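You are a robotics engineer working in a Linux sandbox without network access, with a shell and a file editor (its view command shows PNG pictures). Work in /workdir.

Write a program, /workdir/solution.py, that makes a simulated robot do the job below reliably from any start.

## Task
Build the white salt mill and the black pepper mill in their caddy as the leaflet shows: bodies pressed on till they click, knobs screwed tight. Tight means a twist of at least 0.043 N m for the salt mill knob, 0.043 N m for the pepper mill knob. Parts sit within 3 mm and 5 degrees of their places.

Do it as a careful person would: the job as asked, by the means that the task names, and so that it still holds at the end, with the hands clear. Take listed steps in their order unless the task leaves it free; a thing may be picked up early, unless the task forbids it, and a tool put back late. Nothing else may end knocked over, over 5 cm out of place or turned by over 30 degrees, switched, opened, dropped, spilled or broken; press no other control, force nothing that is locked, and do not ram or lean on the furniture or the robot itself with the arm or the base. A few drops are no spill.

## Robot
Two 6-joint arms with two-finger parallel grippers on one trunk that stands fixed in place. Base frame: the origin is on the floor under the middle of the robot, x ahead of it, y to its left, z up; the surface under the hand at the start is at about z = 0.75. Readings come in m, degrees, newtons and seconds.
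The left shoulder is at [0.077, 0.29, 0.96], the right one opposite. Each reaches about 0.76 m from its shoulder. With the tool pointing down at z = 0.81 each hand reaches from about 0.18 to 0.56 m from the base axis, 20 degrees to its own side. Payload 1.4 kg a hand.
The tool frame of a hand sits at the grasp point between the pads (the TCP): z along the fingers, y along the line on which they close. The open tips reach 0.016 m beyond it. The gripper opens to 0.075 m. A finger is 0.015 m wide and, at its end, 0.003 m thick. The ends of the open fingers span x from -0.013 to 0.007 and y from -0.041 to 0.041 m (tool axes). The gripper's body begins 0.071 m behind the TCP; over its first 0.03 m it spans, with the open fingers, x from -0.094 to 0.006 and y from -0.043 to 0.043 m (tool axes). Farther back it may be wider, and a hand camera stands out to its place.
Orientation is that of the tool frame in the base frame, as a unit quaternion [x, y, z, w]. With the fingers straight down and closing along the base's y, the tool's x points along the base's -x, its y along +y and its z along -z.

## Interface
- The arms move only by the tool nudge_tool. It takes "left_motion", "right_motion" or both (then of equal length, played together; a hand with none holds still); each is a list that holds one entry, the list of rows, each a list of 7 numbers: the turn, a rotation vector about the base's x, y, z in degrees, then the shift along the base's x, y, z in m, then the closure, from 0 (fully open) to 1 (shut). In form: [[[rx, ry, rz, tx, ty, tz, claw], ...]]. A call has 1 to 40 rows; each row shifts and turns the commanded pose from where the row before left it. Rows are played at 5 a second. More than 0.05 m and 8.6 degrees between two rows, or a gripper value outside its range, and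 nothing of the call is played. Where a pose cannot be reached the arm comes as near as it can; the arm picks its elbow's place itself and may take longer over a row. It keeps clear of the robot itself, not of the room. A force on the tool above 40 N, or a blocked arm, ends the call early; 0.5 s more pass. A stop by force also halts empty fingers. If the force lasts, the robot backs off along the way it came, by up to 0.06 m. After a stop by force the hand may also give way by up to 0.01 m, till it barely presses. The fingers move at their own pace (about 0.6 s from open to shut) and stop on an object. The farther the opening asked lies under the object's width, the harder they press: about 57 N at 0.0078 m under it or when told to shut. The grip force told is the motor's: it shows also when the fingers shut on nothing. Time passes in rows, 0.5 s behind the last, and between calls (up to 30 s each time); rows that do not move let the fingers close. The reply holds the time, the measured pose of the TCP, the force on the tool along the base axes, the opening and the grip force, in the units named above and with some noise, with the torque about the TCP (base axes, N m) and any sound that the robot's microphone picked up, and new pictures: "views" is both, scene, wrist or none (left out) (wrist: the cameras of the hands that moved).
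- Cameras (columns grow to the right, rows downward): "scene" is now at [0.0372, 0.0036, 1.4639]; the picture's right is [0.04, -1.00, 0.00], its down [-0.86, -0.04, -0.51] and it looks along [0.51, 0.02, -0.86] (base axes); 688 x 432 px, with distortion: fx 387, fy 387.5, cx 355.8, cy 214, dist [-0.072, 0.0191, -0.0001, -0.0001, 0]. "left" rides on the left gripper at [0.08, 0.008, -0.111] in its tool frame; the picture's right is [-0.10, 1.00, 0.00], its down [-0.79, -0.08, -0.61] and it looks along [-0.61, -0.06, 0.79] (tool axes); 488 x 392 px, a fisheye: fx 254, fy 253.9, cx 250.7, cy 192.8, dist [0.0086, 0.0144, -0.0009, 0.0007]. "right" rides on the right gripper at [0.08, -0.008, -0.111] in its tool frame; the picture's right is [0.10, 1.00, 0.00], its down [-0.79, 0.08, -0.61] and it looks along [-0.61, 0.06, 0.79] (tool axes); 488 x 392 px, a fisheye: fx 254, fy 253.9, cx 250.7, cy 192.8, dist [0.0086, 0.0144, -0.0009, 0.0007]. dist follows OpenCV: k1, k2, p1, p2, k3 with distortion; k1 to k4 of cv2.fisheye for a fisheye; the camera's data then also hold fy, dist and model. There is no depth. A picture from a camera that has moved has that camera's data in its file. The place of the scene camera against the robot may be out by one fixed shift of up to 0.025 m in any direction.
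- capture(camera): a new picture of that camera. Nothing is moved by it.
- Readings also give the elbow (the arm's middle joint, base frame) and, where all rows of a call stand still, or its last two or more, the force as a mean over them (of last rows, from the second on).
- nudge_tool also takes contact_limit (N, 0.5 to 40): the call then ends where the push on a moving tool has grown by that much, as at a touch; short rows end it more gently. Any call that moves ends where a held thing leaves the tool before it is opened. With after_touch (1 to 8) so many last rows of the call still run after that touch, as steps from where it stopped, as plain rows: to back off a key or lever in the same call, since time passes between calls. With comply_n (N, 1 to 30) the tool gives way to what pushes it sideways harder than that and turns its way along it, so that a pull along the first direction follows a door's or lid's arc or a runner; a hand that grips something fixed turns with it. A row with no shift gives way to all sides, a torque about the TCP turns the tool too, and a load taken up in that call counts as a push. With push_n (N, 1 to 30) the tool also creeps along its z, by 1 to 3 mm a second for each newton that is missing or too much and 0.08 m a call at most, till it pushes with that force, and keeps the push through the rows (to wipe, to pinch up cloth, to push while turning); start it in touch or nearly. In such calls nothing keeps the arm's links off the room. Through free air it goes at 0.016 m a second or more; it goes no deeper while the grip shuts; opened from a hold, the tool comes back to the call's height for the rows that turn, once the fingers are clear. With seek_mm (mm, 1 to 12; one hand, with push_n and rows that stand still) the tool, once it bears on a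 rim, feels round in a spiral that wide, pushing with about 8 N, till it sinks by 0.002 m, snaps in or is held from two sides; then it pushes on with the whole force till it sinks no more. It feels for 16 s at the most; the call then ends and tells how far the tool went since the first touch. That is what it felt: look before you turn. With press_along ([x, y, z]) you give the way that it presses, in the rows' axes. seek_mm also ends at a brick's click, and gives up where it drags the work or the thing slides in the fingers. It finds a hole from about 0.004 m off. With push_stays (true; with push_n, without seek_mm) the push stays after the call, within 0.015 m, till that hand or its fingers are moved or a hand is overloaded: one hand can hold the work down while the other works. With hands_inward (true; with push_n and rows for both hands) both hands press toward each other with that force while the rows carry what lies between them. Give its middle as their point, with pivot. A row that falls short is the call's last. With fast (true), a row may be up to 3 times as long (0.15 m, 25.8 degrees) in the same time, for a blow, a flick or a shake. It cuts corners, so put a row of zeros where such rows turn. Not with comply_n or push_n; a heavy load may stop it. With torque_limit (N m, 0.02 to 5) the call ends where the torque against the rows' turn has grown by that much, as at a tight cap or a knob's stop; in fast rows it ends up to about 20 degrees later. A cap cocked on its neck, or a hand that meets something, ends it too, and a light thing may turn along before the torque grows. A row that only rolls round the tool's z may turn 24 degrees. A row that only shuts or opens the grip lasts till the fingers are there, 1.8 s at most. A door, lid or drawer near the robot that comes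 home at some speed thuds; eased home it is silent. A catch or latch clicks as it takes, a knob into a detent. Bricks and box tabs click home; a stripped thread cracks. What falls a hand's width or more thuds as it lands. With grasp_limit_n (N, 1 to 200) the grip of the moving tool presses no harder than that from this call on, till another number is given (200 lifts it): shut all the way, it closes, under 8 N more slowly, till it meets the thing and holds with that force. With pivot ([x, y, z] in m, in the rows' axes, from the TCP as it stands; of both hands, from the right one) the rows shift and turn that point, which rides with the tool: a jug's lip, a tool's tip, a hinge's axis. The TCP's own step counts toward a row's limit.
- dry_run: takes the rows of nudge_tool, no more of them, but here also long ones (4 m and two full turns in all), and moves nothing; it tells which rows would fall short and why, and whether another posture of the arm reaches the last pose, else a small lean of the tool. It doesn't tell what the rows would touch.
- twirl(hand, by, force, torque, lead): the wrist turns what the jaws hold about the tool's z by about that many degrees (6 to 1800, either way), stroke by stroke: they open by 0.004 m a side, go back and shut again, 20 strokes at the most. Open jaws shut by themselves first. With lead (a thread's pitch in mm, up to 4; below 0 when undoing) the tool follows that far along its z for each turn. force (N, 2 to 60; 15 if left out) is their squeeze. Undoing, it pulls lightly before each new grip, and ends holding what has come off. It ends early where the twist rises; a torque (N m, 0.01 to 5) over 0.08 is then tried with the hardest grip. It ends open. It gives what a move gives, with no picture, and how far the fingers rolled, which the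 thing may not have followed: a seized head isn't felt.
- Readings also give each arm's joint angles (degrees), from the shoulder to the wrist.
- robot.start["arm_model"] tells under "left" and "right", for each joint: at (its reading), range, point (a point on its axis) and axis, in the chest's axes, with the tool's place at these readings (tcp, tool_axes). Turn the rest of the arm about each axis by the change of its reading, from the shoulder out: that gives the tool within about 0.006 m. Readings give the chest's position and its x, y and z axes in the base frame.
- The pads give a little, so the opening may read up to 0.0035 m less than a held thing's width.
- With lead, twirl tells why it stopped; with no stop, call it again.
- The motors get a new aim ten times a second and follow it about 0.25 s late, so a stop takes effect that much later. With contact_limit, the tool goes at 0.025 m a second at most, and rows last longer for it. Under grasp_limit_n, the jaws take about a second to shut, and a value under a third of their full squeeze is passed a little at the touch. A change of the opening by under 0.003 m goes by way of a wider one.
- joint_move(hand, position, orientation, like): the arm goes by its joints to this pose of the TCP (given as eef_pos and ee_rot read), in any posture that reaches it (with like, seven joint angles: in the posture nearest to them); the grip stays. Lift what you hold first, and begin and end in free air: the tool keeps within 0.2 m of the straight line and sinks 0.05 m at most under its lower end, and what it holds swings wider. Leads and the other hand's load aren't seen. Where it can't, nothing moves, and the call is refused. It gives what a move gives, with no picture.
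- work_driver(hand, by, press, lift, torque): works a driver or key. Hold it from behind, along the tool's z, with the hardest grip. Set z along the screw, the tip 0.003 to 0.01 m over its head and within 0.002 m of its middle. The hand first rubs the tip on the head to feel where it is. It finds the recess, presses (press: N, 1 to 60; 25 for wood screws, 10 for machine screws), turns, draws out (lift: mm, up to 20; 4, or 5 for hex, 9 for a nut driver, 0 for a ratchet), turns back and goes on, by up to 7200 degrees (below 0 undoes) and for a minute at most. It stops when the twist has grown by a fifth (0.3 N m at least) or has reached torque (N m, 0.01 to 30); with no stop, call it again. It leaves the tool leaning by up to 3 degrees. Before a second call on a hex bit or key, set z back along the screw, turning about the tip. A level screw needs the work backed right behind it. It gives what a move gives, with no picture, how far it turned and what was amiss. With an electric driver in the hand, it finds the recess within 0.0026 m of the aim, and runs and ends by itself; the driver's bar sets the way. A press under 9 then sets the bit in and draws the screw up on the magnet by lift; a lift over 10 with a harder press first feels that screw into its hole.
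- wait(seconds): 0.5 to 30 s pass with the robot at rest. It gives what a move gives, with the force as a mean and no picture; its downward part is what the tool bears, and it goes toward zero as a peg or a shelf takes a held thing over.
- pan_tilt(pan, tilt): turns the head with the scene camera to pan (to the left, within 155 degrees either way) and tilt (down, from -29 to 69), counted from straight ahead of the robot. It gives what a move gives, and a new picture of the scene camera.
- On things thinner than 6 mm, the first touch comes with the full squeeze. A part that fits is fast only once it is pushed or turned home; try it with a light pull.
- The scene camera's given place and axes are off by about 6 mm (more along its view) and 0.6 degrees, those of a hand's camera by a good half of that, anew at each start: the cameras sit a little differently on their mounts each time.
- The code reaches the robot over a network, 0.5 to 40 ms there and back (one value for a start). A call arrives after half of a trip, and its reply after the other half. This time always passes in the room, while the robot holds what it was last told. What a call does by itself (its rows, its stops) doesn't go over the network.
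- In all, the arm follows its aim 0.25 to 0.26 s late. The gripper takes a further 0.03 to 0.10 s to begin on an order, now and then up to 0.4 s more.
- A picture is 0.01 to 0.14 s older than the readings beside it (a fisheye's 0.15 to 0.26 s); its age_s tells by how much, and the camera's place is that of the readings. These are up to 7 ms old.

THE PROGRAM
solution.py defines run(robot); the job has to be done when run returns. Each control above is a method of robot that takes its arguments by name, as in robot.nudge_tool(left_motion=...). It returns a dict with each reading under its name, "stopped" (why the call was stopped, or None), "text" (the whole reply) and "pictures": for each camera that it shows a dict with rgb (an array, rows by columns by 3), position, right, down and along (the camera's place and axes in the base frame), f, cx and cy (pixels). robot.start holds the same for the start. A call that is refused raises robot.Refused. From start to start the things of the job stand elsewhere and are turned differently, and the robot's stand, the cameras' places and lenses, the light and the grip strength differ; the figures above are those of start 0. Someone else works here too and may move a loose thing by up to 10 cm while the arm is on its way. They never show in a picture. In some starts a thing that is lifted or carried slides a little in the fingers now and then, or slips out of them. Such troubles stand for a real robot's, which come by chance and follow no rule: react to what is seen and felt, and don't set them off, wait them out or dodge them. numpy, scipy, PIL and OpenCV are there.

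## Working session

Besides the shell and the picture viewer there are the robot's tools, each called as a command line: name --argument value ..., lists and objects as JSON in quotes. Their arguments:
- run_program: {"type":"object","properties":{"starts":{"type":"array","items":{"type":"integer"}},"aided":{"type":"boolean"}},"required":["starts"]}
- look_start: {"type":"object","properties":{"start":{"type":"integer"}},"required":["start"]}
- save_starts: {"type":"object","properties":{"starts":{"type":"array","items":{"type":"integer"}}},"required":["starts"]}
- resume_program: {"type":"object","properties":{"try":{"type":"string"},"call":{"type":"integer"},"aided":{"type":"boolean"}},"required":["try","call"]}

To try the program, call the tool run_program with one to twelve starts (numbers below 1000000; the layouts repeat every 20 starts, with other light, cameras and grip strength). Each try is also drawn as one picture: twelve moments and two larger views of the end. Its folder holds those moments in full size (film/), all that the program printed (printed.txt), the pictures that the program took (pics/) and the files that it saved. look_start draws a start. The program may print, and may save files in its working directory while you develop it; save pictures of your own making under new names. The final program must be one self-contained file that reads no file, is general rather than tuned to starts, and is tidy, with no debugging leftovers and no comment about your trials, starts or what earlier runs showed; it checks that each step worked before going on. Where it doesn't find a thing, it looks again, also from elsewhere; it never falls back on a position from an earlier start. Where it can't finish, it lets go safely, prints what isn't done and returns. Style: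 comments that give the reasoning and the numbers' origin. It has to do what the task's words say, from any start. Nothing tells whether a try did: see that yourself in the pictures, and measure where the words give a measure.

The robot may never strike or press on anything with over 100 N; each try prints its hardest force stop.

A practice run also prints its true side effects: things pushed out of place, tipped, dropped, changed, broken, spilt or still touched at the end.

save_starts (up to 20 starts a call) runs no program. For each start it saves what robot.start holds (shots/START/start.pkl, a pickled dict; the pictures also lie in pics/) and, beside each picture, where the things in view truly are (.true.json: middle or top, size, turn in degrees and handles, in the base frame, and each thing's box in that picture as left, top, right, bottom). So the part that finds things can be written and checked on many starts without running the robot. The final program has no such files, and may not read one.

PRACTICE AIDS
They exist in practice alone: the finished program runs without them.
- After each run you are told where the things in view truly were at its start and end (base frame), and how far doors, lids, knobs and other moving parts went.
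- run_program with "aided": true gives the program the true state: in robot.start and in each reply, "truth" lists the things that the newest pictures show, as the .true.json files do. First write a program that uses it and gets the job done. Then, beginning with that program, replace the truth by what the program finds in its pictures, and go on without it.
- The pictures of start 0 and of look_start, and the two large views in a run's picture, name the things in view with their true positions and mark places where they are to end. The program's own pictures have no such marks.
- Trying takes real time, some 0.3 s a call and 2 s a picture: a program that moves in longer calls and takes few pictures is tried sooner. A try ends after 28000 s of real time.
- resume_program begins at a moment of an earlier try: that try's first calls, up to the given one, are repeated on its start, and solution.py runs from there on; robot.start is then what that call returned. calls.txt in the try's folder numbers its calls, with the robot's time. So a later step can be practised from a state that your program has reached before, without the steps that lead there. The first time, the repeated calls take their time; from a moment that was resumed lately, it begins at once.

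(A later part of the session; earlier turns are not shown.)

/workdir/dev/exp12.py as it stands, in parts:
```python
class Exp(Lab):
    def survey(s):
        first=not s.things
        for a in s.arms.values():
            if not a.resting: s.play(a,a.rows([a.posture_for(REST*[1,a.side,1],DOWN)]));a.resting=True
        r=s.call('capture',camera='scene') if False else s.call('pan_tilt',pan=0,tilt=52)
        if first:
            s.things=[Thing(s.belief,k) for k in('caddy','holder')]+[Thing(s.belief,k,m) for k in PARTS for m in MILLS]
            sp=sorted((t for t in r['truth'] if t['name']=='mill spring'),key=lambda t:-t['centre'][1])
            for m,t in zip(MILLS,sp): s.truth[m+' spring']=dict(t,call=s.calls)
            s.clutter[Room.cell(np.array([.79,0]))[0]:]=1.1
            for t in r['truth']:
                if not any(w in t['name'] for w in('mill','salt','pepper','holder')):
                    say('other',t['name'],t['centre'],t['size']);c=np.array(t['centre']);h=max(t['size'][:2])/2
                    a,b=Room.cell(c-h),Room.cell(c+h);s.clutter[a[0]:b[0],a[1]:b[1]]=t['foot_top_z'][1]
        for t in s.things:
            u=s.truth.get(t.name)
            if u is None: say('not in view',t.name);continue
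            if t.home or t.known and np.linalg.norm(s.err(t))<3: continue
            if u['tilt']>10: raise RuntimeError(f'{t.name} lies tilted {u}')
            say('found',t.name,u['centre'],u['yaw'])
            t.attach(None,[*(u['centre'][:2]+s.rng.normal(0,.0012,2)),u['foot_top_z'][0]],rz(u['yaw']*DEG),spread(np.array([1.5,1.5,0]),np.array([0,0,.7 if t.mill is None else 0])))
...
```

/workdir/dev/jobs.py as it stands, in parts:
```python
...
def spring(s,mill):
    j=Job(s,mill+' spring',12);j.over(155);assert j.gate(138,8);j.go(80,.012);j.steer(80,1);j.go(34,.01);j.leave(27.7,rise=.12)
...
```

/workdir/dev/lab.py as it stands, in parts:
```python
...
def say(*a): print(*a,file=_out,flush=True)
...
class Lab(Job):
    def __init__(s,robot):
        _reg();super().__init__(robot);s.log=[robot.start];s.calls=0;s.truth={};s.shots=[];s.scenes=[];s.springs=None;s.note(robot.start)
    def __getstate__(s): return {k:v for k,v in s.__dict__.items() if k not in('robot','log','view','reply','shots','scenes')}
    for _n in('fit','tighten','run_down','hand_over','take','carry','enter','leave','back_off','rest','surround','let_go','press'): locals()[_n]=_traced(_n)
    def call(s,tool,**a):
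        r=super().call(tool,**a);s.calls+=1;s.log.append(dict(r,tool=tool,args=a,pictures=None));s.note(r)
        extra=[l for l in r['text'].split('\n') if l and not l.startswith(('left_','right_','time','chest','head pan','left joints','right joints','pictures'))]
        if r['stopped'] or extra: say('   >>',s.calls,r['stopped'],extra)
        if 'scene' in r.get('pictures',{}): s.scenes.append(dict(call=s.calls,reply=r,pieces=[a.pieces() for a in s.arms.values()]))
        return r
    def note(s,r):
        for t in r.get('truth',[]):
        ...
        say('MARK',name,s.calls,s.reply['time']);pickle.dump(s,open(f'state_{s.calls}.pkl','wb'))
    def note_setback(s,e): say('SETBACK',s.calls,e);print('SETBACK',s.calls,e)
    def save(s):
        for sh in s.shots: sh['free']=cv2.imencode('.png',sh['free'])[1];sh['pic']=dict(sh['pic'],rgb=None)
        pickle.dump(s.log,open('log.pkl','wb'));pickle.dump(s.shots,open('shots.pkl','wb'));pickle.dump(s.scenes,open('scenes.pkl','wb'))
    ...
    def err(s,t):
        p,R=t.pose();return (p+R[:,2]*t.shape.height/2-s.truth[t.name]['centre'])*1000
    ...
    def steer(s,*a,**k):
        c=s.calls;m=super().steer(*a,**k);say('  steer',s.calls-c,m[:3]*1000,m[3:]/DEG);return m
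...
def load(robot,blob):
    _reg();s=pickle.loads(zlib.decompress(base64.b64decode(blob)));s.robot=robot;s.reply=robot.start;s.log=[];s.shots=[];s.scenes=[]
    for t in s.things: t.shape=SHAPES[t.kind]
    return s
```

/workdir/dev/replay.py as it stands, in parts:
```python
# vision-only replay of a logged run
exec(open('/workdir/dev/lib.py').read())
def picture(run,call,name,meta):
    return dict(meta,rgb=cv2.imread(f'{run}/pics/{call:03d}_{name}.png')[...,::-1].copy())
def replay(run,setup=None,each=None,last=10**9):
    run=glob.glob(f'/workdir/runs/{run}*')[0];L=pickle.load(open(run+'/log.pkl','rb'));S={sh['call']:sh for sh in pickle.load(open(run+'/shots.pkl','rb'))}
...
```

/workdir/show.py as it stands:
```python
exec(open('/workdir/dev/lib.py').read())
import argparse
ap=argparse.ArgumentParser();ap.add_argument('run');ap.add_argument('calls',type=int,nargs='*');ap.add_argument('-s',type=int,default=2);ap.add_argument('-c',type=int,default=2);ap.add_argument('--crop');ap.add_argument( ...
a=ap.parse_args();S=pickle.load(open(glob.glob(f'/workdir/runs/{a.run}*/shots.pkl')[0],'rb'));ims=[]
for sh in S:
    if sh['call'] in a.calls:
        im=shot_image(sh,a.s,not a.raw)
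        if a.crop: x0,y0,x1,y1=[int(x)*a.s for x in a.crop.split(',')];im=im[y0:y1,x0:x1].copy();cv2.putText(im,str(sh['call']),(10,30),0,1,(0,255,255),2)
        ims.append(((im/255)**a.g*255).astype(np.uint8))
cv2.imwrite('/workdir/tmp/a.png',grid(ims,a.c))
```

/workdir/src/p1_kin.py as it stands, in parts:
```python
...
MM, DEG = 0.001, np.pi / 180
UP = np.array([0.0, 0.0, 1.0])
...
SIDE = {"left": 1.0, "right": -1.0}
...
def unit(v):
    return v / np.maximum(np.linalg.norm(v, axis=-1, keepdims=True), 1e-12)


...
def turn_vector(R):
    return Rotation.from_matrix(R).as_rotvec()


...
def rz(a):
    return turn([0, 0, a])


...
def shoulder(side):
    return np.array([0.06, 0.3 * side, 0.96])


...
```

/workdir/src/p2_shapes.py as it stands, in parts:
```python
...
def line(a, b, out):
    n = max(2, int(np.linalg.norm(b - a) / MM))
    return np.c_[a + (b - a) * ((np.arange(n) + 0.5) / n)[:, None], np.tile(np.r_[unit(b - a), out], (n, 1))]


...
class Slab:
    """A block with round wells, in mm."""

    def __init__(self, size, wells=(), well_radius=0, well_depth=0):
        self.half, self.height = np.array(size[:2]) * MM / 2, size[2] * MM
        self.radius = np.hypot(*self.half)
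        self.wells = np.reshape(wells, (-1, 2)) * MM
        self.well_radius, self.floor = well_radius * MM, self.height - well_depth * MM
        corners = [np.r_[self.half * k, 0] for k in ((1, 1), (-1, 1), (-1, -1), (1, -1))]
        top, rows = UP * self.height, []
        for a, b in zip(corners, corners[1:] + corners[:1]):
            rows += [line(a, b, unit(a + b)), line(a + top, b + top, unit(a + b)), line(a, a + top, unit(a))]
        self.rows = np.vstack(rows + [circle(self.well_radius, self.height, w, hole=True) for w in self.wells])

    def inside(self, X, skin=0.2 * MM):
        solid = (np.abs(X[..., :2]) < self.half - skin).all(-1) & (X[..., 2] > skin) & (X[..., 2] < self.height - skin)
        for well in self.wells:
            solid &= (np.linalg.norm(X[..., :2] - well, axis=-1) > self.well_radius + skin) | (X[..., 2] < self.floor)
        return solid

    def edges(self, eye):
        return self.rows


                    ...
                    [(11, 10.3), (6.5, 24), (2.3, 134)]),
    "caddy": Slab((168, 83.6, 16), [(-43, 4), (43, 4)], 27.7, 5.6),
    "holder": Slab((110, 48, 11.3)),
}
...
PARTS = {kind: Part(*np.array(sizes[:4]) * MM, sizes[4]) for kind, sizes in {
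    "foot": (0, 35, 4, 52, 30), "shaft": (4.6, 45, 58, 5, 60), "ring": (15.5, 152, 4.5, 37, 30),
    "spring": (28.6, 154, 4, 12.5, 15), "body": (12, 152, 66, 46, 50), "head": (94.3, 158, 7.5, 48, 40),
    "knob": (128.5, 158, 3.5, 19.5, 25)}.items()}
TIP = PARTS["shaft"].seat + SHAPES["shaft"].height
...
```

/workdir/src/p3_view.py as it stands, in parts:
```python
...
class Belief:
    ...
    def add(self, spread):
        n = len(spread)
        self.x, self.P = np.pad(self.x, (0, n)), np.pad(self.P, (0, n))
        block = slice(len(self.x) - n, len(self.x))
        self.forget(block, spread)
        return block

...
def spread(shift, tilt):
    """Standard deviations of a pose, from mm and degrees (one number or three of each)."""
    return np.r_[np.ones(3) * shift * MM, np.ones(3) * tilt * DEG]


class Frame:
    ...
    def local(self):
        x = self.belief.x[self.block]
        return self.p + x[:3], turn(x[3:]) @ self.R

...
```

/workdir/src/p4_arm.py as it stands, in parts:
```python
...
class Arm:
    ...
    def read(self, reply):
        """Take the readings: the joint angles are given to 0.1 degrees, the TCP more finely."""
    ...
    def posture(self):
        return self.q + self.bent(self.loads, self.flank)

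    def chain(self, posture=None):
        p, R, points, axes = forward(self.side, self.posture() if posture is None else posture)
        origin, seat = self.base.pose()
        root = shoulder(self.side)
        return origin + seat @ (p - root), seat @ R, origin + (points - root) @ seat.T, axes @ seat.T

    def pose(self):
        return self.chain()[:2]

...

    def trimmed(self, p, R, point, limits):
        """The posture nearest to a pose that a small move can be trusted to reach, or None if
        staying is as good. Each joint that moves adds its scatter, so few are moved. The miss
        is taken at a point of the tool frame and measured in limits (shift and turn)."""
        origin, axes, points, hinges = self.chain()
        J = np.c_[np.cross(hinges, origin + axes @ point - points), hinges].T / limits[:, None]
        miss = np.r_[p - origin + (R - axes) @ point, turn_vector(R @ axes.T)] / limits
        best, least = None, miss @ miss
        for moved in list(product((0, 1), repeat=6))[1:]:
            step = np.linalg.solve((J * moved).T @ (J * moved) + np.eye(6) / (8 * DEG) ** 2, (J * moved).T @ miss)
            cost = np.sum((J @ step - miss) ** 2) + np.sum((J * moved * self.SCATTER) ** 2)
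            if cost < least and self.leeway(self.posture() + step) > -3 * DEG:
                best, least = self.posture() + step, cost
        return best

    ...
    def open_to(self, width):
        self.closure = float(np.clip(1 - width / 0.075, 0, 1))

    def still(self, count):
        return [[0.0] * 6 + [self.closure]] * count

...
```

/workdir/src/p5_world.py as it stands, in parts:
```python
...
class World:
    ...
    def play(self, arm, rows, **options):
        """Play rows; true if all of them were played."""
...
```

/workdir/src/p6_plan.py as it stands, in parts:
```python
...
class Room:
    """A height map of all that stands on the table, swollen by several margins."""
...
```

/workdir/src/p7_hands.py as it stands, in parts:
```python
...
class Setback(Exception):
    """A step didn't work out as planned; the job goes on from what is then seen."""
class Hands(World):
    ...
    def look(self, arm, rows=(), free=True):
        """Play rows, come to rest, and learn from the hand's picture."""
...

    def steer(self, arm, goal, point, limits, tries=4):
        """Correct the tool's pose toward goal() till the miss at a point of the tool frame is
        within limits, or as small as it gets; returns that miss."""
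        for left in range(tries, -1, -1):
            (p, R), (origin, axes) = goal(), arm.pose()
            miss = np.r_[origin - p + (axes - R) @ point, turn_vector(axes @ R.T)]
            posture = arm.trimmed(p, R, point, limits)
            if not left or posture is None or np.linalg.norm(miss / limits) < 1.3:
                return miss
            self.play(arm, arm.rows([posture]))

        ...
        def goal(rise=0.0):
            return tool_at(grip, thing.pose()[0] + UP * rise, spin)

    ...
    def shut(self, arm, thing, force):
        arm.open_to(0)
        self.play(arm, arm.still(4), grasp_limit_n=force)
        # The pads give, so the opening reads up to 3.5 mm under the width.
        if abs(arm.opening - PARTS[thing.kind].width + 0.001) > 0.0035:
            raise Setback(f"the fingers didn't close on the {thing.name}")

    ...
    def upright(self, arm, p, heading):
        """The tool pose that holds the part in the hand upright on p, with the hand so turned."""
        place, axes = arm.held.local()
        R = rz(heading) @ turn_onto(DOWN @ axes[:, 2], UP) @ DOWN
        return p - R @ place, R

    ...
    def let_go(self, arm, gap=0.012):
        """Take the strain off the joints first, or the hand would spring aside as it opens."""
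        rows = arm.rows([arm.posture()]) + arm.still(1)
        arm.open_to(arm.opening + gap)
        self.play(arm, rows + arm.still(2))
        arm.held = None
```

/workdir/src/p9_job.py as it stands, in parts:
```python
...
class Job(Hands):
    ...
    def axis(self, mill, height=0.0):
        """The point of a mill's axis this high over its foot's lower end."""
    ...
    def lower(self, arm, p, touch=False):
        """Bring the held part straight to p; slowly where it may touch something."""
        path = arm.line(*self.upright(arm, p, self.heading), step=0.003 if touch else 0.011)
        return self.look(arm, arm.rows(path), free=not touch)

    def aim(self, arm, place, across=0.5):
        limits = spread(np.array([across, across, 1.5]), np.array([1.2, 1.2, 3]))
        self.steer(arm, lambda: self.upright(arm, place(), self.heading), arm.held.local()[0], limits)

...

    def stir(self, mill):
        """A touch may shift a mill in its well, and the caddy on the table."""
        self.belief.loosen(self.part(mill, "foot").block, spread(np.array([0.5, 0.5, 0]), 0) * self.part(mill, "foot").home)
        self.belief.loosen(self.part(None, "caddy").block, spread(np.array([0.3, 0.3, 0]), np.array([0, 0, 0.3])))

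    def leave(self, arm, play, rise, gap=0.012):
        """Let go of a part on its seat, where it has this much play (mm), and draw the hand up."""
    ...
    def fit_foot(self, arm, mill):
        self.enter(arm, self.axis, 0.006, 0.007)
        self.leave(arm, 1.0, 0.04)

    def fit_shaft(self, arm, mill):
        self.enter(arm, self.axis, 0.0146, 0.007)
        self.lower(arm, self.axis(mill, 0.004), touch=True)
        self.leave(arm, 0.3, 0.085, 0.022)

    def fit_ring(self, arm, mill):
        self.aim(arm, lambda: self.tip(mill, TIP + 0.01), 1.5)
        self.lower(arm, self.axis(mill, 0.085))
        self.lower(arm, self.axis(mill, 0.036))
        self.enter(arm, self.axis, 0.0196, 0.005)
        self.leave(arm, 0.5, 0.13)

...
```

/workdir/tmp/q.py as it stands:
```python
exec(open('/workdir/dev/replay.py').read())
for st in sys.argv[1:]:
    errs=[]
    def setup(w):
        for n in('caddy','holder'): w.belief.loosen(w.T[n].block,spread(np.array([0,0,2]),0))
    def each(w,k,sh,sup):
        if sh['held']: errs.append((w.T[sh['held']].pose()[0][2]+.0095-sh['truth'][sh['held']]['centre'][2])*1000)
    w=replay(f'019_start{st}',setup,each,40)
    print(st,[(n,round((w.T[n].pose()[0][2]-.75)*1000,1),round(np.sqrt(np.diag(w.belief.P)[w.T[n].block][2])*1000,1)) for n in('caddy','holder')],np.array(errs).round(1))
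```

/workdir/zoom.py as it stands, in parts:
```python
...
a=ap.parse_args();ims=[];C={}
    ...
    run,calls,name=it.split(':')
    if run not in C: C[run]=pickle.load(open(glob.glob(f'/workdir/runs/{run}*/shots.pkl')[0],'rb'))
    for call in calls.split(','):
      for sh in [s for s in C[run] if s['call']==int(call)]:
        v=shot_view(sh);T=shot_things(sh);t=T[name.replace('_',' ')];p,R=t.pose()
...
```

```bash
cd /workdir; python3 - <<'E'
s=open('dev/replay.py').read()
s=s.replace('''def picture(run,call,name,meta):
    return dict(meta,rgb=cv2.imread(f'{run}/pics/{call:03d}_{name}.png')[...,::-1].copy())
''','''def picture(run,call,name,meta):
    return dict(meta,rgb=cv2.imread(pic_files(run)[call,name])[...,::-1].copy())
''')
open('dev/replay.py','w').write(s)
s=open('dev/lib.py').read()
s+='''@lru_cache(40)
def pic_files(run):
    L=pickle.load(open(run+'/log.pkl','rb'));out={}
    for h in SIDE:
        files=sorted(glob.glob(f'{run}/pics/*_{h}.png'),key=lambda f:int(os.path.basename(f).split('_')[0]))[1:]
        calls=[k for k,r in enumerate(L) if k and r['args'].get('views')=='wrist' and h+'_motion' in r['args']]
        assert len(files)==len(calls),(len(files),len(calls))
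        out.update({(k,h):f for k,f in zip(calls,files)})
    return out
class Shots(dict):
    def __init__(s,run):
        s.run=glob.glob(f'/workdir/runs/{run}*')[0];s.update({sh['call']:sh for sh in pickle.load(open(s.run+'/shots.pkl','rb'))})
    def full(s,call):
        sh=dict(s[call])
        if sh['pic']['rgb'] is None:
            sh['pic']=dict(sh['pic'],rgb=cv2.imread(pic_files(s.run)[call,sh['hand']])[...,::-1].copy());sh['free']=cv2.imdecode(sh['free'],0)
        return sh
'''
open('dev/lib.py','w').write(s)
s=open('show.py').read()
s=s.replace("S=pickle.load(open(glob.glob(f'/workdir/runs/{a.run}*/shots.pkl')[0],'rb'));ims=[]","S=Shots(a.run);S=[S.full(c) for c in a.calls if c in S];ims=[]")
open('show.py','w').write(s)
s=open('zoom.py').read()
s=s.replace("C[run]=pickle.load(open(glob.glob(f'/workdir/runs/{run}*/shots.pkl')[0],'rb'))","C[run]=Shots(run)").replace("for sh in [s for s in C[run] if s['call']==int(call)]:","for sh in [C[run].full(int(call))]:")
open('zoom.py','w').write(s)
s=open('tmp/q.py').read()
s=s.replace("for n in('caddy','holder')","for n in('caddy','holder') if n in w.T").replace("for n in('caddy','holder') if n in w.T:","for n in set(w.T)&{'caddy','holder'}:")
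open('tmp/q.py','w').write(s)
E
export OMP_NUM_THREADS=1; python3 tmp/q.py 0 1 2 & python3 tmp/q.py 3 5 6; wait
```

```text
3 [('caddy', np.float64(2.2), np.float64(0.2))] [ 0.6 -0.  -0.5  0.  -0.2  0.1  0.4 -0.   0.1]
5 [('caddy', np.float64(1.4), np.float64(0.1)), ('holder', np.float64(-0.5), np.float64(0.1))] [-0.3 -0.9  2.  -0.1 -0.5 -0.2 -0.6 -0.1 -0.7  0.  -0.5]
6 [('caddy', np.float64(1.8), np.float64(0.1))] [ 0.4 -0.4  0.   0.3 -0.2  0.1 -0.2  0.2  0.4  0.3 -0.1  0.3  0.3]
0 [('caddy', np.float64(1.6), np.float64(0.1)), ('holder', np.float64(-0.3), np.float64(0.1))] [ 0.1 -0.2 -0.2 -0.9 -0.7  0.1  0.1 -0.6 -1.   0.   0.1 -0.5 -0. ]
1 [('caddy', np.float64(2.0), np.float64(0.1)), ('holder', np.float64(0.3), np.float64(0.1))] [ 0.9 -0.1  0.5  0.6  0.5  0.7 -0.1 -0.1  0.4 -0.2  0.5 -0.2  0.8]
2 [('caddy', np.float64(1.7), np.float64(0.1)), ('holder', np.float64(-0.3), np.float64(0.2))] [-0.5 -0.2 -0.1 -0.1 -0.4  0.1  0.3 -0.1  0.6  0.1  0.5 -0.1]
```

```bash
cd /workdir; python3 - <<'E'
import re
def sub(f,a,b,n=1):
    s=open(f).read();assert s.count(a)>=1,(f,a);open(f,'w').write(s.replace(a,b))
f='src/p2_shapes.py'
sub(f,'''    """A block with round wells, in mm."""

    def __init__(self, size, wells=(), well_radius=0, well_depth=0):''','''    """A block with round wells that stands on low pads, in mm."""

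    def __init__(self, size, pads=0, wells=(), well_radius=0, well_depth=0):''')
sub(f,'''        top, rows = UP * self.height, []
        for a, b in zip(corners, corners[1:] + corners[:1]):
            rows += [line(a, b, unit(a + b)), line(a + top, b + top, unit(a + b)), line(a, a + top, unit(a))]''','''        low, top, rows = UP * pads * MM, UP * self.height, []
        for a, b in zip(corners, corners[1:] + corners[:1]):
            rows += [line(a + low, b + low, unit(a + b)), line(a + top, b + top, unit(a + b)), line(a + low, a + top, unit(a))]''')
sub(f,'Slab((168, 83.6, 16), [(-43, 4), (43, 4)], 27.7, 5.6)','Slab((168, 83.6, 17.8), 1.8, [(-43, 4), (43, 4)], 27.7, 7.4)')
sub(f,'Slab((110, 48, 11.3))','Slab((110, 48, 11.1))')
sub(f,'''"foot": (0, 35, 4, 52, 30), "shaft": (4.6, 45, 58, 5, 60), "ring": (15.5, 152, 4.5, 37, 30),
    "spring": (28.6, 154, 4, 12.5, 15), "body": (12, 152, 66, 46, 50), "head": (94.3, 158, 7.5, 48, 40),
    "knob": (128.5, 158, 3.5, 19.5, 25)}''','''"foot": (0, 35, 6.5, 52, 30), "shaft": (4.6, 45, 58, 5, 60), "ring": (15.5, 152, 6.5, 37, 30),
    "spring": (28.6, 154, 5, 12.5, 15), "body": (12, 152, 66, 46, 50), "head": (94.3, 158, 8.5, 48, 40),
    "knob": (128.5, 158, 4.5, 19.5, 25)}''')
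f='src/p4_arm.py'
sub(f,'''    def trimmed(self, p, R, point, limits):''','''    def arc(self, point):
        """How a point of the tool frame moves for a radian of the shoulder."""
        origin, axes, points, hinges = self.chain()
        return np.cross(hinges[1], origin + axes @ point - points[1])

    def trimmed(self, p, R, point, weights):''')
sub(f,'''is taken at a point of the tool frame and measured in limits (shift and turn)."""''','''(shift and turn) is taken at a point of the tool frame and multiplied by weights."""''')
sub(f,'''        J = np.c_[np.cross(hinges, origin + axes @ point - points), hinges].T / limits[:, None]
        miss = np.r_[p - origin + (R - axes) @ point, turn_vector(R @ axes.T)] / limits''','''        J = weights @ np.c_[np.cross(hinges, origin + axes @ point - points), hinges].T
        miss = weights @ np.r_[p - origin + (R - axes) @ point, turn_vector(R @ axes.T)]''')
sub(f,'''    def still(self, count):''','''    def ease(self):
        """Rows that take the strain off the joints, so that they neither creep nor spring."""
        return self.rows([self.posture()])

    def still(self, count):''')
f='src/p7_hands.py'
sub(f,'''    def steer(self, arm, goal, point, limits, tries=4):
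        """Correct the tool's pose toward goal() till the miss at a point of the tool frame is
        within limits, or as small as it gets; returns that miss."""
''','''    def steer(self, arm, goal, point, limits, tries=4, slant=UP):
        """Correct the tool's pose toward goal() till the miss at a point of the tool frame is
        within limits, or as small as it gets; returns that miss. A miss along slant counts as
        one in height only."""
        weights = np.diag(1 / limits)
        weights[:2, 2] = -slant[:2] / limits[:2]
''')
sub(f,'''            posture = arm.trimmed(p, R, point, limits)
            if not left or posture is None or np.linalg.norm(miss / limits) < 1.3:
                return miss
            self.play(arm, arm.rows([posture]))''','''            posture = arm.trimmed(p, R, point, weights) if left and np.linalg.norm(weights @ miss) > 1.3 else None
            if posture is None:
                return miss
            self.play(arm, arm.rows([posture]) + arm.still(1))''')
sub(f,'''        arm.open_to(0)
        self.play(arm, arm.still(4), grasp_limit_n=force)''','''        arm.open_to(0)
        self.play(arm, arm.ease() + arm.still(3), grasp_limit_n=force)''')
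sub(f,'''        """Take the strain off the joints first, or the hand would spring aside as it opens."""
        rows = arm.rows([arm.posture()]) + arm.still(1)''','''        rows = arm.ease() + arm.still(1)''')
f='src/p9_job.py'
s=open(f).read()
a=s.index('    def aim(self');b=s.index('    def stir(self')
s=s[:a]+'''    def aim(self, arm, place, across=0.5, short=0.0):
        """Bring the held part onto the shoulder's arc through place(), so far short of it."""
        point = arm.held.local()[0]
        slant = arm.arc(point) / arm.arc(point)[2]
        limits = spread(np.array([across, across, 1.8]), np.array([1.2, 1.2, 3]))
        self.steer(arm, lambda: self.upright(arm, place() + short * slant, self.heading), point, limits, slant=slant)

    def height(self, thing):
        return thing.pose()[0][2] - self.axis(thing.mill)[2]

    def nod(self, arm, height):
        """Bring the held part to a height by the shoulder alone. Joints that move together
        break loose at different moments, which throws the part aside; one joint can't."""
        way = height - self.height(arm.held)
        angles = np.linspace(0, way / arm.arc(arm.held.local()[0])[2], int(abs(way) / 0.003) + 2)[1:]
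        return self.look(arm, arm.rows(arm.posture() + np.outer(angles, np.eye(6)[1])), free=False)

    def enter(self, arm, line, mouth, depth):
        """Line the held part up over a narrow mouth at this height on line(mill, height), and
        lower it in by depth. If it lands on the rim it is lifted and lined up anew, and later
        tried 1 mm to various sides."""
        thing = arm.held
        self.lower(arm, line(thing.mill, mouth + 0.008))
        for k in range(9):
            aside = (k > 1) * MM * rz(2.4 * k)[0]
            self.aim(arm, lambda: line(thing.mill, mouth) + aside, short=0.0045)
            self.nod(arm, mouth - depth)
            if self.height(thing) < mouth - depth / 2:
                return
            self.stir(thing.mill)
            self.nod(arm, mouth + 0.005)
        raise Setback(f"the {thing.name} doesn't go in")

'''+s[b:]
s=s.replace("self.enter(arm, self.axis, 0.006, 0.007)","self.enter(arm, self.axis, 0.0074, 0.007)")
s=s.replace('''        self.lower(arm, self.axis(mill, 0.004), touch=True)
        self.leave(arm, 0.3''','''        self.lower(arm, self.axis(mill, 0.003), touch=True)
        self.leave(arm, 0.3''')
s=s.replace('''        self.lower(arm, self.axis(mill, 0.036))
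        self.enter(arm, self.axis, 0.0196, 0.005)''','''        self.lower(arm, self.axis(mill, 0.045))
        self.enter(arm, self.axis, 0.0196, 0.005)''')
open(f,'w').write(s)
f='dev/lab.py'
sub(f,"'surround','let_go','press')","'let_go','press','nod')")
f='dev/exp12.py'
sub(f,'''            s.clutter[Room.cell''','''            if 'holder' not in s.truth:
                a,b=s.truth['salt shaft'],s.truth['pepper shaft'];s.truth['holder']=dict(a,centre=list(np.add(a['centre'],b['centre'])/2*[1,1,0]+[0,0,.7555]),foot_top_z=[.75,.762])
            s.clutter[Room.cell''')
sub(f,"            if t.home or t.known and np.linalg.norm(s.err(t))<3: continue","            if t.home or t.known and (u['call']!=s.calls or np.linalg.norm(s.err(t))<3): continue")
sub('dev/lab.py',"def note_setback(s,e): say('SETBACK',s.calls,e);print('SETBACK',s.calls,e)","def note_setback(s,e):\n        say('SETBACK',s.calls,e);print('SETBACK',s.calls,e)\n        if 'no grip' in str(e): raise RuntimeError")
E
export OMP_NUM_THREADS=1; ./build.sh dev/lab.py dev/exp12.py; timeout 60 python3 dev/mock.py 0; tail -3 /tmp/mock0/log.txt
```

```text
 done run_down cpu 4
MARK run_down 394 1132.1
tighten(salt) [394 t1132]
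```

run_program --starts '[0,1,2,3,5,6,7,8,9,10]' --aided true

```text
start 0: the program ran to its end; ended at 918 s after 445 calls; force stops 0; side effects: none; picture: runs/020_start0/film.png
truly, at the start (base frame, m): mill caddy middle [0.483, 0.021, 0.759], turned -98.0 degrees; salt mill foot middle [0.351, 0.375, 0.759], turned 117.0 degrees; salt grinder shaft middle [0.602, 0.116, 0.819], turned -85.0 degrees; salt grinder ring middle [0.374, 0.208, 0.757], turned 6.0 degrees; mill spring middle [0.466, 0.304, 0.758], turned -174.0 degrees; salt mill head middle [0.481, 0.175, 0.767], turned 67.0 degrees; pepper mill foot middle [0.404, -0.304, 0.759], turned -149.0 degrees; pepper grinder shaft middle [0.608, 0.056, 0.819], turned -85.0 degrees; pepper grinder ring middle [0.493, -0.243, 0.757], turned -154.0 degrees; mill spring middle [0.559, -0.175, 0.758], turned 142.0 degrees; pepper mill head middle [0.27, -0.086, 0.767], turned 156.0 degrees; salt mill body middle [0.324, 0.127, 0.794], turned -173.0 degrees; salt mill knob middle [0.503, 0.381, 0.758], turned -170.0 degrees; pepper mill body middle [0.57, -0.123, 0.794], turned 95.0 degrees; pepper mill knob middle [0.483, -0.131, 0.758], turned 139.0 degrees; shaft holder middle [0.605, 0.086, 0.756], turned -85.0 degrees
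truly, at the end (base frame, m): mill caddy middle [0.483, 0.021, 0.759], turned -98.0 degrees; salt mill foot middle [0.493, 0.064, 0.77], turned 80.0 degrees; salt mill head middle [0.492, 0.065, 0.872], turned 118.0 degrees; pepper mill foot middle [0.481, -0.022, 0.77], turned -109.0 degrees; pepper grinder shaft middle [0.482, -0.022, 0.832], turned -93.0 degrees; pepper mill head middle [0.482, -0.022, 0.872], turned 177.0 degrees; salt mill body middle [0.493, 0.064, 0.817], turned -173.0 degrees; salt mill knob middle [0.493, 0.064, 0.903], turned 152.0 degrees; pepper mill body middle [0.481, -0.022, 0.817], turned 110.0 degrees; pepper mill knob middle [0.361, -0.17, 0.76], turned 125.0 degrees; juicer jug middle [0.504, -0.523, 0.78], turned -174.0 degrees; pulp sweep middle [0.572, -0.406, 0.757], turned -40.0 degrees
SETBACK 226 the salt head doesn't go over the shaft's square
SETBACK 377 the pepper knob doesn't go in
SETBACK 441 the pepper knob doesn't go in
FAILED 445 RuntimeError("pepper knob lies tilted {'name': 'pepper mill knob', 'centre': [0.361, -0.17, 0.76], 'size': [0.02, 0.02, 0.017], 'yaw': 125.0, 'tilt': 90, 'foot_top_z': [0.748, 0.771], 'call': 445}")

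start 1: the program ran to its end; ended at 1472 s after 585 calls; force stops 0; side effects: none; picture: runs/020_start1/film.png
truly, at the start (base frame, m): mill caddy middle [0.34, -0.107, 0.759], turned 167.0 degrees; salt mill foot middle [0.49, -0.027, 0.759], turned -98.0 degrees; salt grinder shaft middle [0.601, -0.163, 0.819], turned -107.0 degrees; salt grinder ring middle [0.37, 0.253, 0.757], turned -171.0 degrees; mill spring middle [0.383, -0.014, 0.758], turned -125.0 degrees; salt mill head middle [0.593, 0.054, 0.767], turned 131.0 degrees; pepper mill foot middle [0.363, -0.42, 0.759], turned -158.0 degrees; pepper grinder shaft middle [0.583, -0.22, 0.819], turned -107.0 degrees; pepper grinder ring middle [0.57, -0.051, 0.757], turned 27.0 degrees; mill spring middle [0.389, -0.212, 0.758], turned -160.0 degrees; pepper mill head middle [0.484, -0.355, 0.767], turned 155.0 degrees; salt mill body middle [0.475, 0.333, 0.794], turned -19.0 degrees; salt mill knob middle [0.66, 0.179, 0.758], turned -106.0 degrees; pepper mill body middle [0.486, -0.267, 0.794], turned -77.0 degrees; shaft holder middle [0.592, -0.192, 0.756], turned -107.0 degrees; pulp sweep middle [0.572, -0.506, 0.757], turned -40.0 degrees
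truly, at the end (base frame, m): mill caddy middle [0.341, -0.106, 0.759], turned 166.0 degrees; salt mill foot middle [0.381, -0.121, 0.77], turned -104.0 degrees; salt mill head middle [0.381, -0.121, 0.872], turned 146.0 degrees; pepper mill foot middle [0.298, -0.099, 0.77], turned -123.0 degrees; pepper mill head middle [0.298, -0.099, 0.872], turned -132.0 degrees; salt mill body middle [0.381, -0.121, 0.817], turned -78.0 degrees; salt mill knob middle [0.381, -0.121, 0.898], turned -180.0 degrees; pepper mill body middle [0.298, -0.099, 0.817], turned -76.0 degrees; pepper mill knob middle [0.298, -0.099, 0.898], turned 61.0 degrees
SETBACK 221 the salt head doesn't go in

start 2: the program ran to its end; ended at 1115 s after 592 calls; force stops 0; side effects: pepper mill head is still touched; picture: runs/020_start2/film.png
truly, at the start (base frame, m): mill caddy middle [0.493, -0.043, 0.759], turned -92.0 degrees; salt mill foot middle [0.535, 0.314, 0.759], turned -156.0 degrees; salt grinder shaft middle [0.609, 0.098, 0.819], turned -77.0 degrees; salt grinder ring middle [0.372, 0.391, 0.757], turned 4.0 degrees; mill spring middle [0.485, 0.14, 0.758], turned 82.0 degrees; salt mill head middle [0.328, 0.1, 0.767], turned -28.0 degrees; pepper mill foot middle [0.487, -0.236, 0.759], turned 139.0 degrees; pepper grinder shaft middle [0.622, 0.04, 0.819], turned -77.0 degrees; pepper grinder ring middle [0.407, -0.34, 0.757], turned 103.0 degrees; pepper mill head middle [0.649, -0.104, 0.767], turned 175.0 degrees; salt mill body middle [0.447, 0.319, 0.794], turned 58.0 degrees; pepper mill body middle [0.337, -0.002, 0.794], turned -5.0 degrees; pepper mill knob middle [0.387, -0.131, 0.758], turned -97.0 degrees; shaft holder middle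 [0.616, 0.069, 0.756], turned -77.0 degrees
truly, at the end (base frame, m): mill caddy middle [0.493, -0.043, 0.759], turned -92.0 degrees; salt mill foot middle [0.498, 0.0, 0.77], turned 137.0 degrees; salt grinder shaft middle [0.497, 0.0, 0.832], turned -65.0 degrees; salt mill head middle [0.497, -0.001, 0.872], turned -66.0 degrees; pepper mill foot middle [0.496, -0.086, 0.771], turned -173.0 degrees; pepper grinder shaft middle [0.504, -0.08, 0.846], turned -55.0 degrees; pepper grinder ring middle [0.496, -0.086, 0.784], turned -10.0 degrees; mill spring middle [0.497, -0.085, 0.812], turned -139.0 degrees; pepper mill head middle [0.491, -0.093, 0.881], turned -32.0 degrees; salt mill body middle [0.498, 0.0, 0.817], turned 21.0 degrees; salt mill knob middle [0.564, 0.23, 0.758], turned -11.0 degrees; pepper mill body middle [0.497, -0.085, 0.818], turned -9.0 degrees; pepper mill knob middle [0.387, -0.131, 0.758], turned -97.0 degrees; shaft holder middle [0.615, 0.069, 0.756], turned -77.0 degrees; pulp sweep middle [0.572, -0.406, 0.757], turned -40.0 degrees; leaflet middle [0.807, 0.032, 0.883], turned -94.0 degrees
SETBACK 117 the fingers didn't close on the salt spring
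SETBACK 142 the fingers didn't close on the pepper spring
SETBACK 152 the fingers didn't close on the pepper spring
SETBACK 306 the pepper head doesn't go in
SETBACK 375 the pepper head doesn't go in
SETBACK 447 the pepper head doesn't go in
SETBACK 519 the pepper head doesn't go in
SETBACK 592 the pepper head doesn't go in
FAILED 592 Setback("the pepper head doesn't go in")

start 3: the program ran to its end; ended at 1123 s after 570 calls; force stops 0; side effects: salt mill head is still touched; picture: runs/020_start3/film.png
truly, at the start (base frame, m): mill caddy middle [0.553, -0.242, 0.759], turned -169.0 degrees; salt mill foot middle [0.557, 0.29, 0.759], turned 177.0 degrees; salt grinder shaft middle [0.488, -0.002, 0.819], turned -96.0 degrees; salt grinder ring middle [0.611, 0.176, 0.757], turned 111.0 degrees; mill spring middle [0.598, 0.08, 0.758], turned -75.0 degrees; salt mill head middle [0.372, 0.019, 0.767], turned 129.0 degrees; pepper mill foot middle [0.309, -0.133, 0.759], turned -108.0 degrees; pepper grinder shaft middle [0.482, -0.061, 0.819], turned -96.0 degrees; pepper grinder ring middle [0.395, -0.254, 0.757], turned -99.0 degrees; mill spring middle [0.507, -0.158, 0.758], turned -58.0 degrees; pepper mill head middle [0.407, 0.131, 0.767], turned 76.0 degrees; salt mill body middle [0.392, -0.08, 0.794], turned 176.0 degrees; salt mill knob middle [0.523, 0.161, 0.758], turned -135.0 degrees; pepper mill body middle [0.475, -0.371, 0.794], turned 23.0 degrees; pepper mill knob middle [0.562, -0.332, 0.758], turned -13.0 degrees; juicer jug middle [0.504, -0.623, 0.78], turned -174.0 degrees
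truly, at the end (base frame, m): mill caddy middle [0.554, -0.242, 0.759], turned -169.0 degrees; salt mill foot middle [0.596, -0.238, 0.77], turned 84.0 degrees; salt grinder shaft middle [0.595, -0.239, 0.832], turned -53.0 degrees; salt grinder ring middle [0.596, -0.239, 0.783], turned 87.0 degrees; mill spring middle [0.595, -0.239, 0.797], turned -109.0 degrees; salt mill head middle [0.593, -0.24, 0.883], turned 127.0 degrees; pepper mill foot middle [0.511, -0.254, 0.77], turned -138.0 degrees; pepper grinder shaft middle [0.511, -0.254, 0.832], turned -115.0 degrees; pepper grinder ring middle [0.511, -0.254, 0.783], turned -59.0 degrees; pepper mill head middle [0.407, 0.131, 0.767], turned 76.0 degrees; salt mill body middle [0.596, -0.238, 0.817], turned 149.0 degrees; salt mill knob middle [0.523, 0.161, 0.758], turned -135.0 degrees; pepper mill body middle [0.511, -0.254, 0.817], turned 38.0 degrees; pepper mill knob middle [0.562, -0.332, 0.758], turned -13.0 degrees; leaflet middle [0.767, -0.121, 0.883], turned -87.0 degrees; shaft holder middle [0.485, -0.032, 0.756], turned -96.0 degrees
SETBACK 125 the pepper ring isn't where it was
SETBACK 183 the fingers didn't close on the pepper spring
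SETBACK 302 the salt head doesn't go in
SETBACK 365 the salt head doesn't go in
SETBACK 436 the salt head doesn't go in
SETBACK 500 the salt head doesn't go in
SETBACK 570 the salt head doesn't go in
FAILED 570 Setback("the salt head doesn't go in")

start 5: the program ran to its end; ended at 1786 s after 656 calls; force stops 0; side effects: none; picture: runs/020_start5/film.png
truly, at the start (base frame, m): mill caddy middle [0.488, -0.098, 0.759], turned -3.0 degrees; salt mill foot middle [0.577, 0.204, 0.759], turned -87.0 degrees; salt grinder shaft middle [0.648, 0.073, 0.819], turned -78.0 degrees; salt grinder ring middle [0.335, 0.251, 0.757], turned -48.0 degrees; mill spring middle [0.502, 0.104, 0.758], turned -36.0 degrees; salt mill head middle [0.533, 0.046, 0.767], turned 30.0 degrees; pepper mill foot middle [0.535, -0.277, 0.759], turned -101.0 degrees; pepper grinder shaft middle [0.66, 0.014, 0.819], turned -78.0 degrees; pepper grinder ring middle [0.577, -0.184, 0.757], turned 103.0 degrees; mill spring middle [0.627, -0.199, 0.758], turned -126.0 degrees; pepper mill head middle [0.305, -0.201, 0.767], turned -164.0 degrees; salt mill body middle [0.377, 0.039, 0.794], turned 107.0 degrees; salt mill knob middle [0.326, 0.159, 0.758], turned 30.0 degrees; pepper mill body middle [0.734, -0.287, 0.794], turned -25.0 degrees; pepper mill knob middle [0.407, -0.323, 0.758], turned -172.0 degrees; shaft holder middle [0.654, 0.043, 0.756], turned -78.0 degrees
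truly, at the end (base frame, m): mill caddy middle [0.488, -0.098, 0.759], turned -3.0 degrees; salt mill foot middle [0.445, -0.091, 0.77], turned -131.0 degrees; salt mill head middle [0.444, -0.091, 0.872], turned 37.0 degrees; pepper mill head middle [0.53, -0.095, 0.872], turned 69.0 degrees; salt mill body middle [0.445, -0.091, 0.817], turned 70.0 degrees; salt mill knob middle [0.444, -0.091, 0.898], turned 26.0 degrees; pepper mill body middle [0.53, -0.096, 0.817], turned 32.0 degrees; pepper mill knob middle [0.53, -0.095, 0.898], turned 59.0 degrees
SETBACK 126 the fingers didn't close on the salt spring
SETBACK 254 the salt head doesn't go in
SETBACK 282 the pepper head isn't where it was
SETBACK 287 the pepper head isn't where it was

start 6: the program ran to its end; ended at 594 s after 256 calls; force stops 0; side effects: none; picture: runs/020_start6/film.png
truly, at the start (base frame, m): mill caddy middle [0.434, 0.102, 0.759], turned 0.0 degrees; salt mill foot middle [0.678, 0.198, 0.759], turned -154.0 degrees; salt grinder shaft middle [0.663, 0.083, 0.819], turned -80.0 degrees; salt grinder ring middle [0.588, 0.283, 0.757], turned -179.0 degrees; mill spring middle [0.559, 0.188, 0.758], turned -167.0 degrees; salt mill head middle [0.457, 0.292, 0.767], turned -75.0 degrees; pepper mill foot middle [0.495, -0.216, 0.759], turned 32.0 degrees; pepper grinder shaft middle [0.674, 0.024, 0.819], turned -80.0 degrees; pepper grinder ring middle [0.636, -0.061, 0.757], turned -35.0 degrees; mill spring middle [0.435, -0.11, 0.758], turned 160.0 degrees; pepper mill head middle [0.664, -0.186, 0.767], turned 143.0 degrees; salt mill body middle [0.633, 0.395, 0.794], turned -63.0 degrees; salt mill knob middle [0.485, 0.378, 0.758], turned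 -129.0 degrees; pepper mill body middle [0.543, -0.063, 0.794], turned -97.0 degrees; pepper mill knob middle [0.52, 0.026, 0.758], turned -62.0 degrees; pulp sweep middle [0.622, -0.356, 0.757], turned -40.0 degrees
truly, at the end (base frame, m): mill caddy middle [0.434, 0.102, 0.759], turned 0.0 degrees; salt mill foot middle [0.391, 0.107, 0.77], turned -177.0 degrees; salt grinder shaft middle [0.391, 0.107, 0.832], turned -90.0 degrees; salt mill head middle [0.457, 0.292, 0.767], turned -75.0 degrees; pepper mill foot middle [0.475, 0.108, 0.775], turned 62.0 degrees; pepper grinder shaft middle [0.49, 0.094, 0.834], turned -120.0 degrees; pepper mill head middle [0.664, -0.186, 0.767], turned 143.0 degrees; salt mill body middle [0.391, 0.107, 0.817], turned -101.0 degrees; salt mill knob middle [0.485, 0.378, 0.758], turned -129.0 degrees; pepper mill body middle [0.482, 0.102, 0.821], turned -69.0 degrees; pepper mill knob middle [0.52, 0.026, 0.758], turned -62.0 degrees; juicer jug middle [0.554, -0.473, 0.78], turned -174.0 degrees
SETBACK 229 the pepper body doesn't go in
SETBACK 252 the pepper body didn't click
FAILED 256 RuntimeError("pepper body lies tilted {'name': 'pepper mill body', 'centre': [0.482, 0.102, 0.821], 'size': [0.052, 0.052, 0.088], 'yaw': -69.0, 'tilt': 12, 'foot_top_z': [0.771, 0.871], 'call': 256}"

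start 7: the program ran to its end; ended at 416 s after 174 calls; force stops 0; side effects: none; picture: runs/020_start7/film.png
truly, at the start (base frame, m): mill caddy middle [0.435, 0.024, 0.759], turned 154.0 degrees; salt mill foot middle [0.365, 0.205, 0.759], turned -130.0 degrees; salt grinder shaft middle [0.611, -0.01, 0.819], turned -88.0 degrees; salt grinder ring middle [0.446, 0.179, 0.757], turned 157.0 degrees; mill spring middle [0.518, 0.161, 0.758], turned 105.0 degrees; salt mill head middle [0.529, 0.394, 0.767], turned 151.0 degrees; pepper mill foot middle [0.643, -0.268, 0.759], turned -56.0 degrees; pepper grinder shaft middle [0.612, -0.07, 0.819], turned -88.0 degrees; pepper grinder ring middle [0.445, -0.133, 0.757], turned 162.0 degrees; mill spring middle [0.322, -0.089, 0.758], turned -82.0 degrees; pepper mill head middle [0.503, -0.23, 0.767], turned -175.0 degrees; salt mill body middle [0.614, 0.177, 0.794], turned 153.0 degrees; salt mill knob middle [0.387, 0.394, 0.758], turned 165.0 degrees; pepper mill body middle [0.587, -0.148, 0.794], turned 1.0 degrees; pepper mill knob middle [0.406, -0.298, 0.758], turned 75.0 degrees; juicer jug middle [0.504, -0.523, 0.78], turned -174.0 degrees
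truly, at the end (base frame, m): mill caddy middle [0.435, 0.024, 0.759], turned 154.0 degrees; salt mill foot middle [0.472, 0.002, 0.77], turned -153.0 degrees; salt grinder shaft middle [0.461, 0.001, 0.832], turned -100.0 degrees; salt grinder ring middle [0.471, 0.002, 0.783], turned 179.0 degrees; mill spring middle [0.51, 0.168, 0.758], turned 107.0 degrees; salt mill head middle [0.529, 0.394, 0.767], turned 151.0 degrees; pepper mill foot middle [0.395, 0.038, 0.77], turned -33.0 degrees; pepper grinder shaft middle [0.395, 0.038, 0.832], turned -44.0 degrees; pepper grinder ring middle [0.394, 0.038, 0.783], turned -175.0 degrees; mill spring middle [0.395, 0.037, 0.797], turned 61.0 degrees; pepper mill head middle [0.503, -0.23, 0.767], turned -175.0 degrees; salt mill body middle [0.578, 0.263, 0.775], turned -111.0 degrees; salt mill knob middle [0.387, 0.394, 0.758], turned 165.0 degrees; pepper mill body middle [0.587, -0.148, 0.794], turned 1.0 degrees; pepper mill knob middle [0.406, -0.298, 0.758], turned 75.0 degrees; juicer jug middle [0.504, -0.523, 0.78], turned -174.0 degrees
SETBACK 169 no clear way for the left hand
FAILED 174 RuntimeError("salt body lies tilted {'name': 'salt mill body', 'centre': [0.578, 0.263, 0.775], 'size': [0.052, 0.052, 0.088], 'yaw': -111.0, 'tilt': 91, 'foot_top_z': [0.74, 0.81], 'call': 174}")

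start 8: the program ran to its end; ended at 1783 s after 710 calls; force stops 0; side effects: none; picture: runs/020_start8/film.png
truly, at the start (base frame, m): mill caddy middle [0.536, -0.157, 0.759], turned -11.0 degrees; salt mill foot middle [0.575, 0.33, 0.759], turned -126.0 degrees; salt grinder shaft middle [0.57, 0.025, 0.819], turned -79.0 degrees; salt grinder ring middle [0.576, 0.202, 0.757], turned -155.0 degrees; mill spring middle [0.358, 0.056, 0.758], turned -174.0 degrees; salt mill head middle [0.643, 0.119, 0.767], turned 172.0 degrees; pepper mill foot middle [0.46, 0.029, 0.759], turned 110.0 degrees; pepper grinder shaft middle [0.582, -0.034, 0.819], turned -79.0 degrees; pepper grinder ring middle [0.413, -0.35, 0.757], turned 2.0 degrees; mill spring middle [0.653, -0.328, 0.758], turned 12.0 degrees; pepper mill head middle [0.554, -0.288, 0.767], turned 146.0 degrees; salt mill body middle [0.357, 0.174, 0.794], turned 19.0 degrees; salt mill knob middle [0.353, 0.234, 0.758], turned 171.0 degrees; pepper mill body middle [0.543, 0.119, 0.794], turned 166.0 degrees; pepper mill knob middle [0.686, -0.274, 0.758], turned 147.0 degrees; shaft holder middle [0.576, -0.005, 0.756], turned -79.0 degrees
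truly, at the end (base frame, m): mill caddy middle [0.536, -0.157, 0.759], turned -11.0 degrees; salt mill foot middle [0.495, -0.145, 0.77], turned 167.0 degrees; salt mill head middle [0.495, -0.145, 0.872], turned 121.0 degrees; pepper mill head middle [0.578, -0.161, 0.872], turned 153.0 degrees; salt mill body middle [0.495, -0.145, 0.817], turned -42.0 degrees; salt mill knob middle [0.495, -0.145, 0.898], turned 150.0 degrees; pepper mill body middle [0.579, -0.161, 0.817], turned 177.0 degrees; pepper mill knob middle [0.578, -0.161, 0.898], turned -175.0 degrees
SETBACK 268 the pepper body doesn't go in

start 9: the program ran to its end; ended at 1366 s after 704 calls; force stops 0; side effects: pepper mill head is still touched; picture: runs/020_start9/film.png
truly, at the start (base frame, m): mill caddy middle [0.384, -0.017, 0.759], turned -31.0 degrees; salt mill foot middle [0.403, 0.287, 0.759], turned -108.0 degrees; salt grinder shaft middle [0.624, -0.019, 0.819], turned -97.0 degrees; salt grinder ring middle [0.541, 0.274, 0.757], turned 135.0 degrees; mill spring middle [0.601, 0.071, 0.758], turned 62.0 degrees; salt mill head middle [0.536, 0.148, 0.767], turned 57.0 degrees; pepper mill foot middle [0.336, -0.235, 0.759], turned 64.0 degrees; pepper grinder shaft middle [0.617, -0.078, 0.819], turned -97.0 degrees; pepper grinder ring middle [0.648, -0.226, 0.757], turned -143.0 degrees; mill spring middle [0.579, -0.224, 0.758], turned -94.0 degrees; pepper mill head middle [0.459, -0.417, 0.767], turned 17.0 degrees; salt mill body middle [0.418, 0.111, 0.794], turned -158.0 degrees; salt mill knob middle [0.655, 0.074, 0.758], turned -10.0 degrees; pepper mill body middle [0.582, -0.386, 0.794], turned 1.0 degrees; pepper mill knob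 middle [0.514, -0.08, 0.758], turned 55.0 degrees; shaft holder middle [0.62, -0.049, 0.756], turned -97.0 degrees
truly, at the end (base frame, m): mill caddy middle [0.384, -0.017, 0.759], turned -31.0 degrees; salt mill foot middle [0.349, 0.008, 0.77], turned -154.0 degrees; salt grinder shaft middle [0.348, 0.009, 0.832], turned -126.0 degrees; salt mill head middle [0.348, 0.009, 0.872], turned 60.0 degrees; pepper mill foot middle [0.423, -0.036, 0.77], turned 90.0 degrees; pepper grinder shaft middle [0.423, -0.038, 0.832], turned -52.0 degrees; pepper mill head middle [0.424, -0.039, 0.882], turned 129.0 degrees; salt mill body middle [0.349, 0.008, 0.817], turned -174.0 degrees; salt mill knob middle [0.655, 0.074, 0.758], turned -10.0 degrees; pepper mill body middle [0.423, -0.036, 0.817], turned 105.0 degrees; pepper mill knob middle [0.514, -0.08, 0.758], turned 55.0 degrees; shaft holder middle [0.62, -0.049, 0.756], turned -97.0 degrees; leaflet middle [0.81, -0.102, 0.883], turned -93.0 degrees
SETBACK 151 the fingers didn't close on the salt spring
SETBACK 162 the fingers didn't close on the salt spring
SETBACK 173 the fingers didn't close on the salt spring
SETBACK 300 the pepper body doesn't go in
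SETBACK 412 the pepper head doesn't go in
SETBACK 487 the pepper head doesn't go in
SETBACK 554 the pepper head doesn't go in
SETBACK 638 the pepper head doesn't go in
SETBACK 704 the pepper head doesn't go in
FAILED 704 Setback("the pepper head doesn't go in")

start 10: the program ran to its end; ended at 135 s after 70 calls; force stops 0; side effects: none; picture: runs/020_start10/film.png
truly, at the start (base frame, m): mill caddy middle [0.371, -0.117, 0.759], turned -101.0 degrees; salt mill foot middle [0.656, 0.0, 0.759], turned 146.0 degrees; salt grinder shaft middle [0.655, -0.09, 0.819], turned -77.0 degrees; salt grinder ring middle [0.515, 0.252, 0.757], turned -31.0 degrees; mill spring middle [0.539, 0.139, 0.758], turned 174.0 degrees; salt mill head middle [0.64, 0.187, 0.767], turned 74.0 degrees; pepper mill foot middle [0.45, -0.366, 0.759], turned 105.0 degrees; pepper grinder shaft middle [0.668, -0.149, 0.819], turned -77.0 degrees; pepper grinder ring middle [0.501, -0.091, 0.757], turned 174.0 degrees; mill spring middle [0.51, -0.191, 0.758], turned -66.0 degrees; pepper mill head middle [0.514, -0.517, 0.767], turned 34.0 degrees; salt mill body middle [0.48, 0.004, 0.794], turned 74.0 degrees; salt mill knob middle [0.493, 0.168, 0.758], turned -154.0 degrees; pepper mill body middle [0.586, -0.413, 0.794], turned 82.0 degrees; pepper mill knob middle [0.579, -0.218, 0.758], turned 93.0 degrees
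truly, at the end (base frame, m): mill caddy middle [0.371, -0.117, 0.759], turned -101.0 degrees; salt mill foot middle [0.384, -0.077, 0.775], turned 123.0 degrees; salt grinder shaft middle [0.655, -0.09, 0.819], turned -77.0 degrees; salt grinder ring middle [0.515, 0.252, 0.757], turned -31.0 degrees; mill spring middle [0.539, 0.139, 0.758], turned 174.0 degrees; salt mill head middle [0.64, 0.187, 0.767], turned 74.0 degrees; pepper mill foot middle [0.45, -0.366, 0.759], turned 105.0 degrees; pepper grinder shaft middle [0.668, -0.149, 0.819], turned -77.0 degrees; pepper grinder ring middle [0.501, -0.091, 0.757], turned 174.0 degrees; mill spring middle [0.51, -0.191, 0.758], turned -66.0 degrees; pepper mill head middle [0.514, -0.517, 0.767], turned 34.0 degrees; salt mill body middle [0.48, 0.004, 0.794], turned 74.0 degrees; salt mill knob middle [0.493, 0.168, 0.758], turned -154.0 degrees; pepper mill body middle [0.586, -0.413, 0.794], turned 82.0 degrees; pepper mill knob middle [0.579, -0.218, 0.758], turned 93.0 degrees
SETBACK 66 the salt foot doesn't go in
SETBACK 70 no grip brings the salt foot to its mill
FAILED 70 RuntimeError()
```

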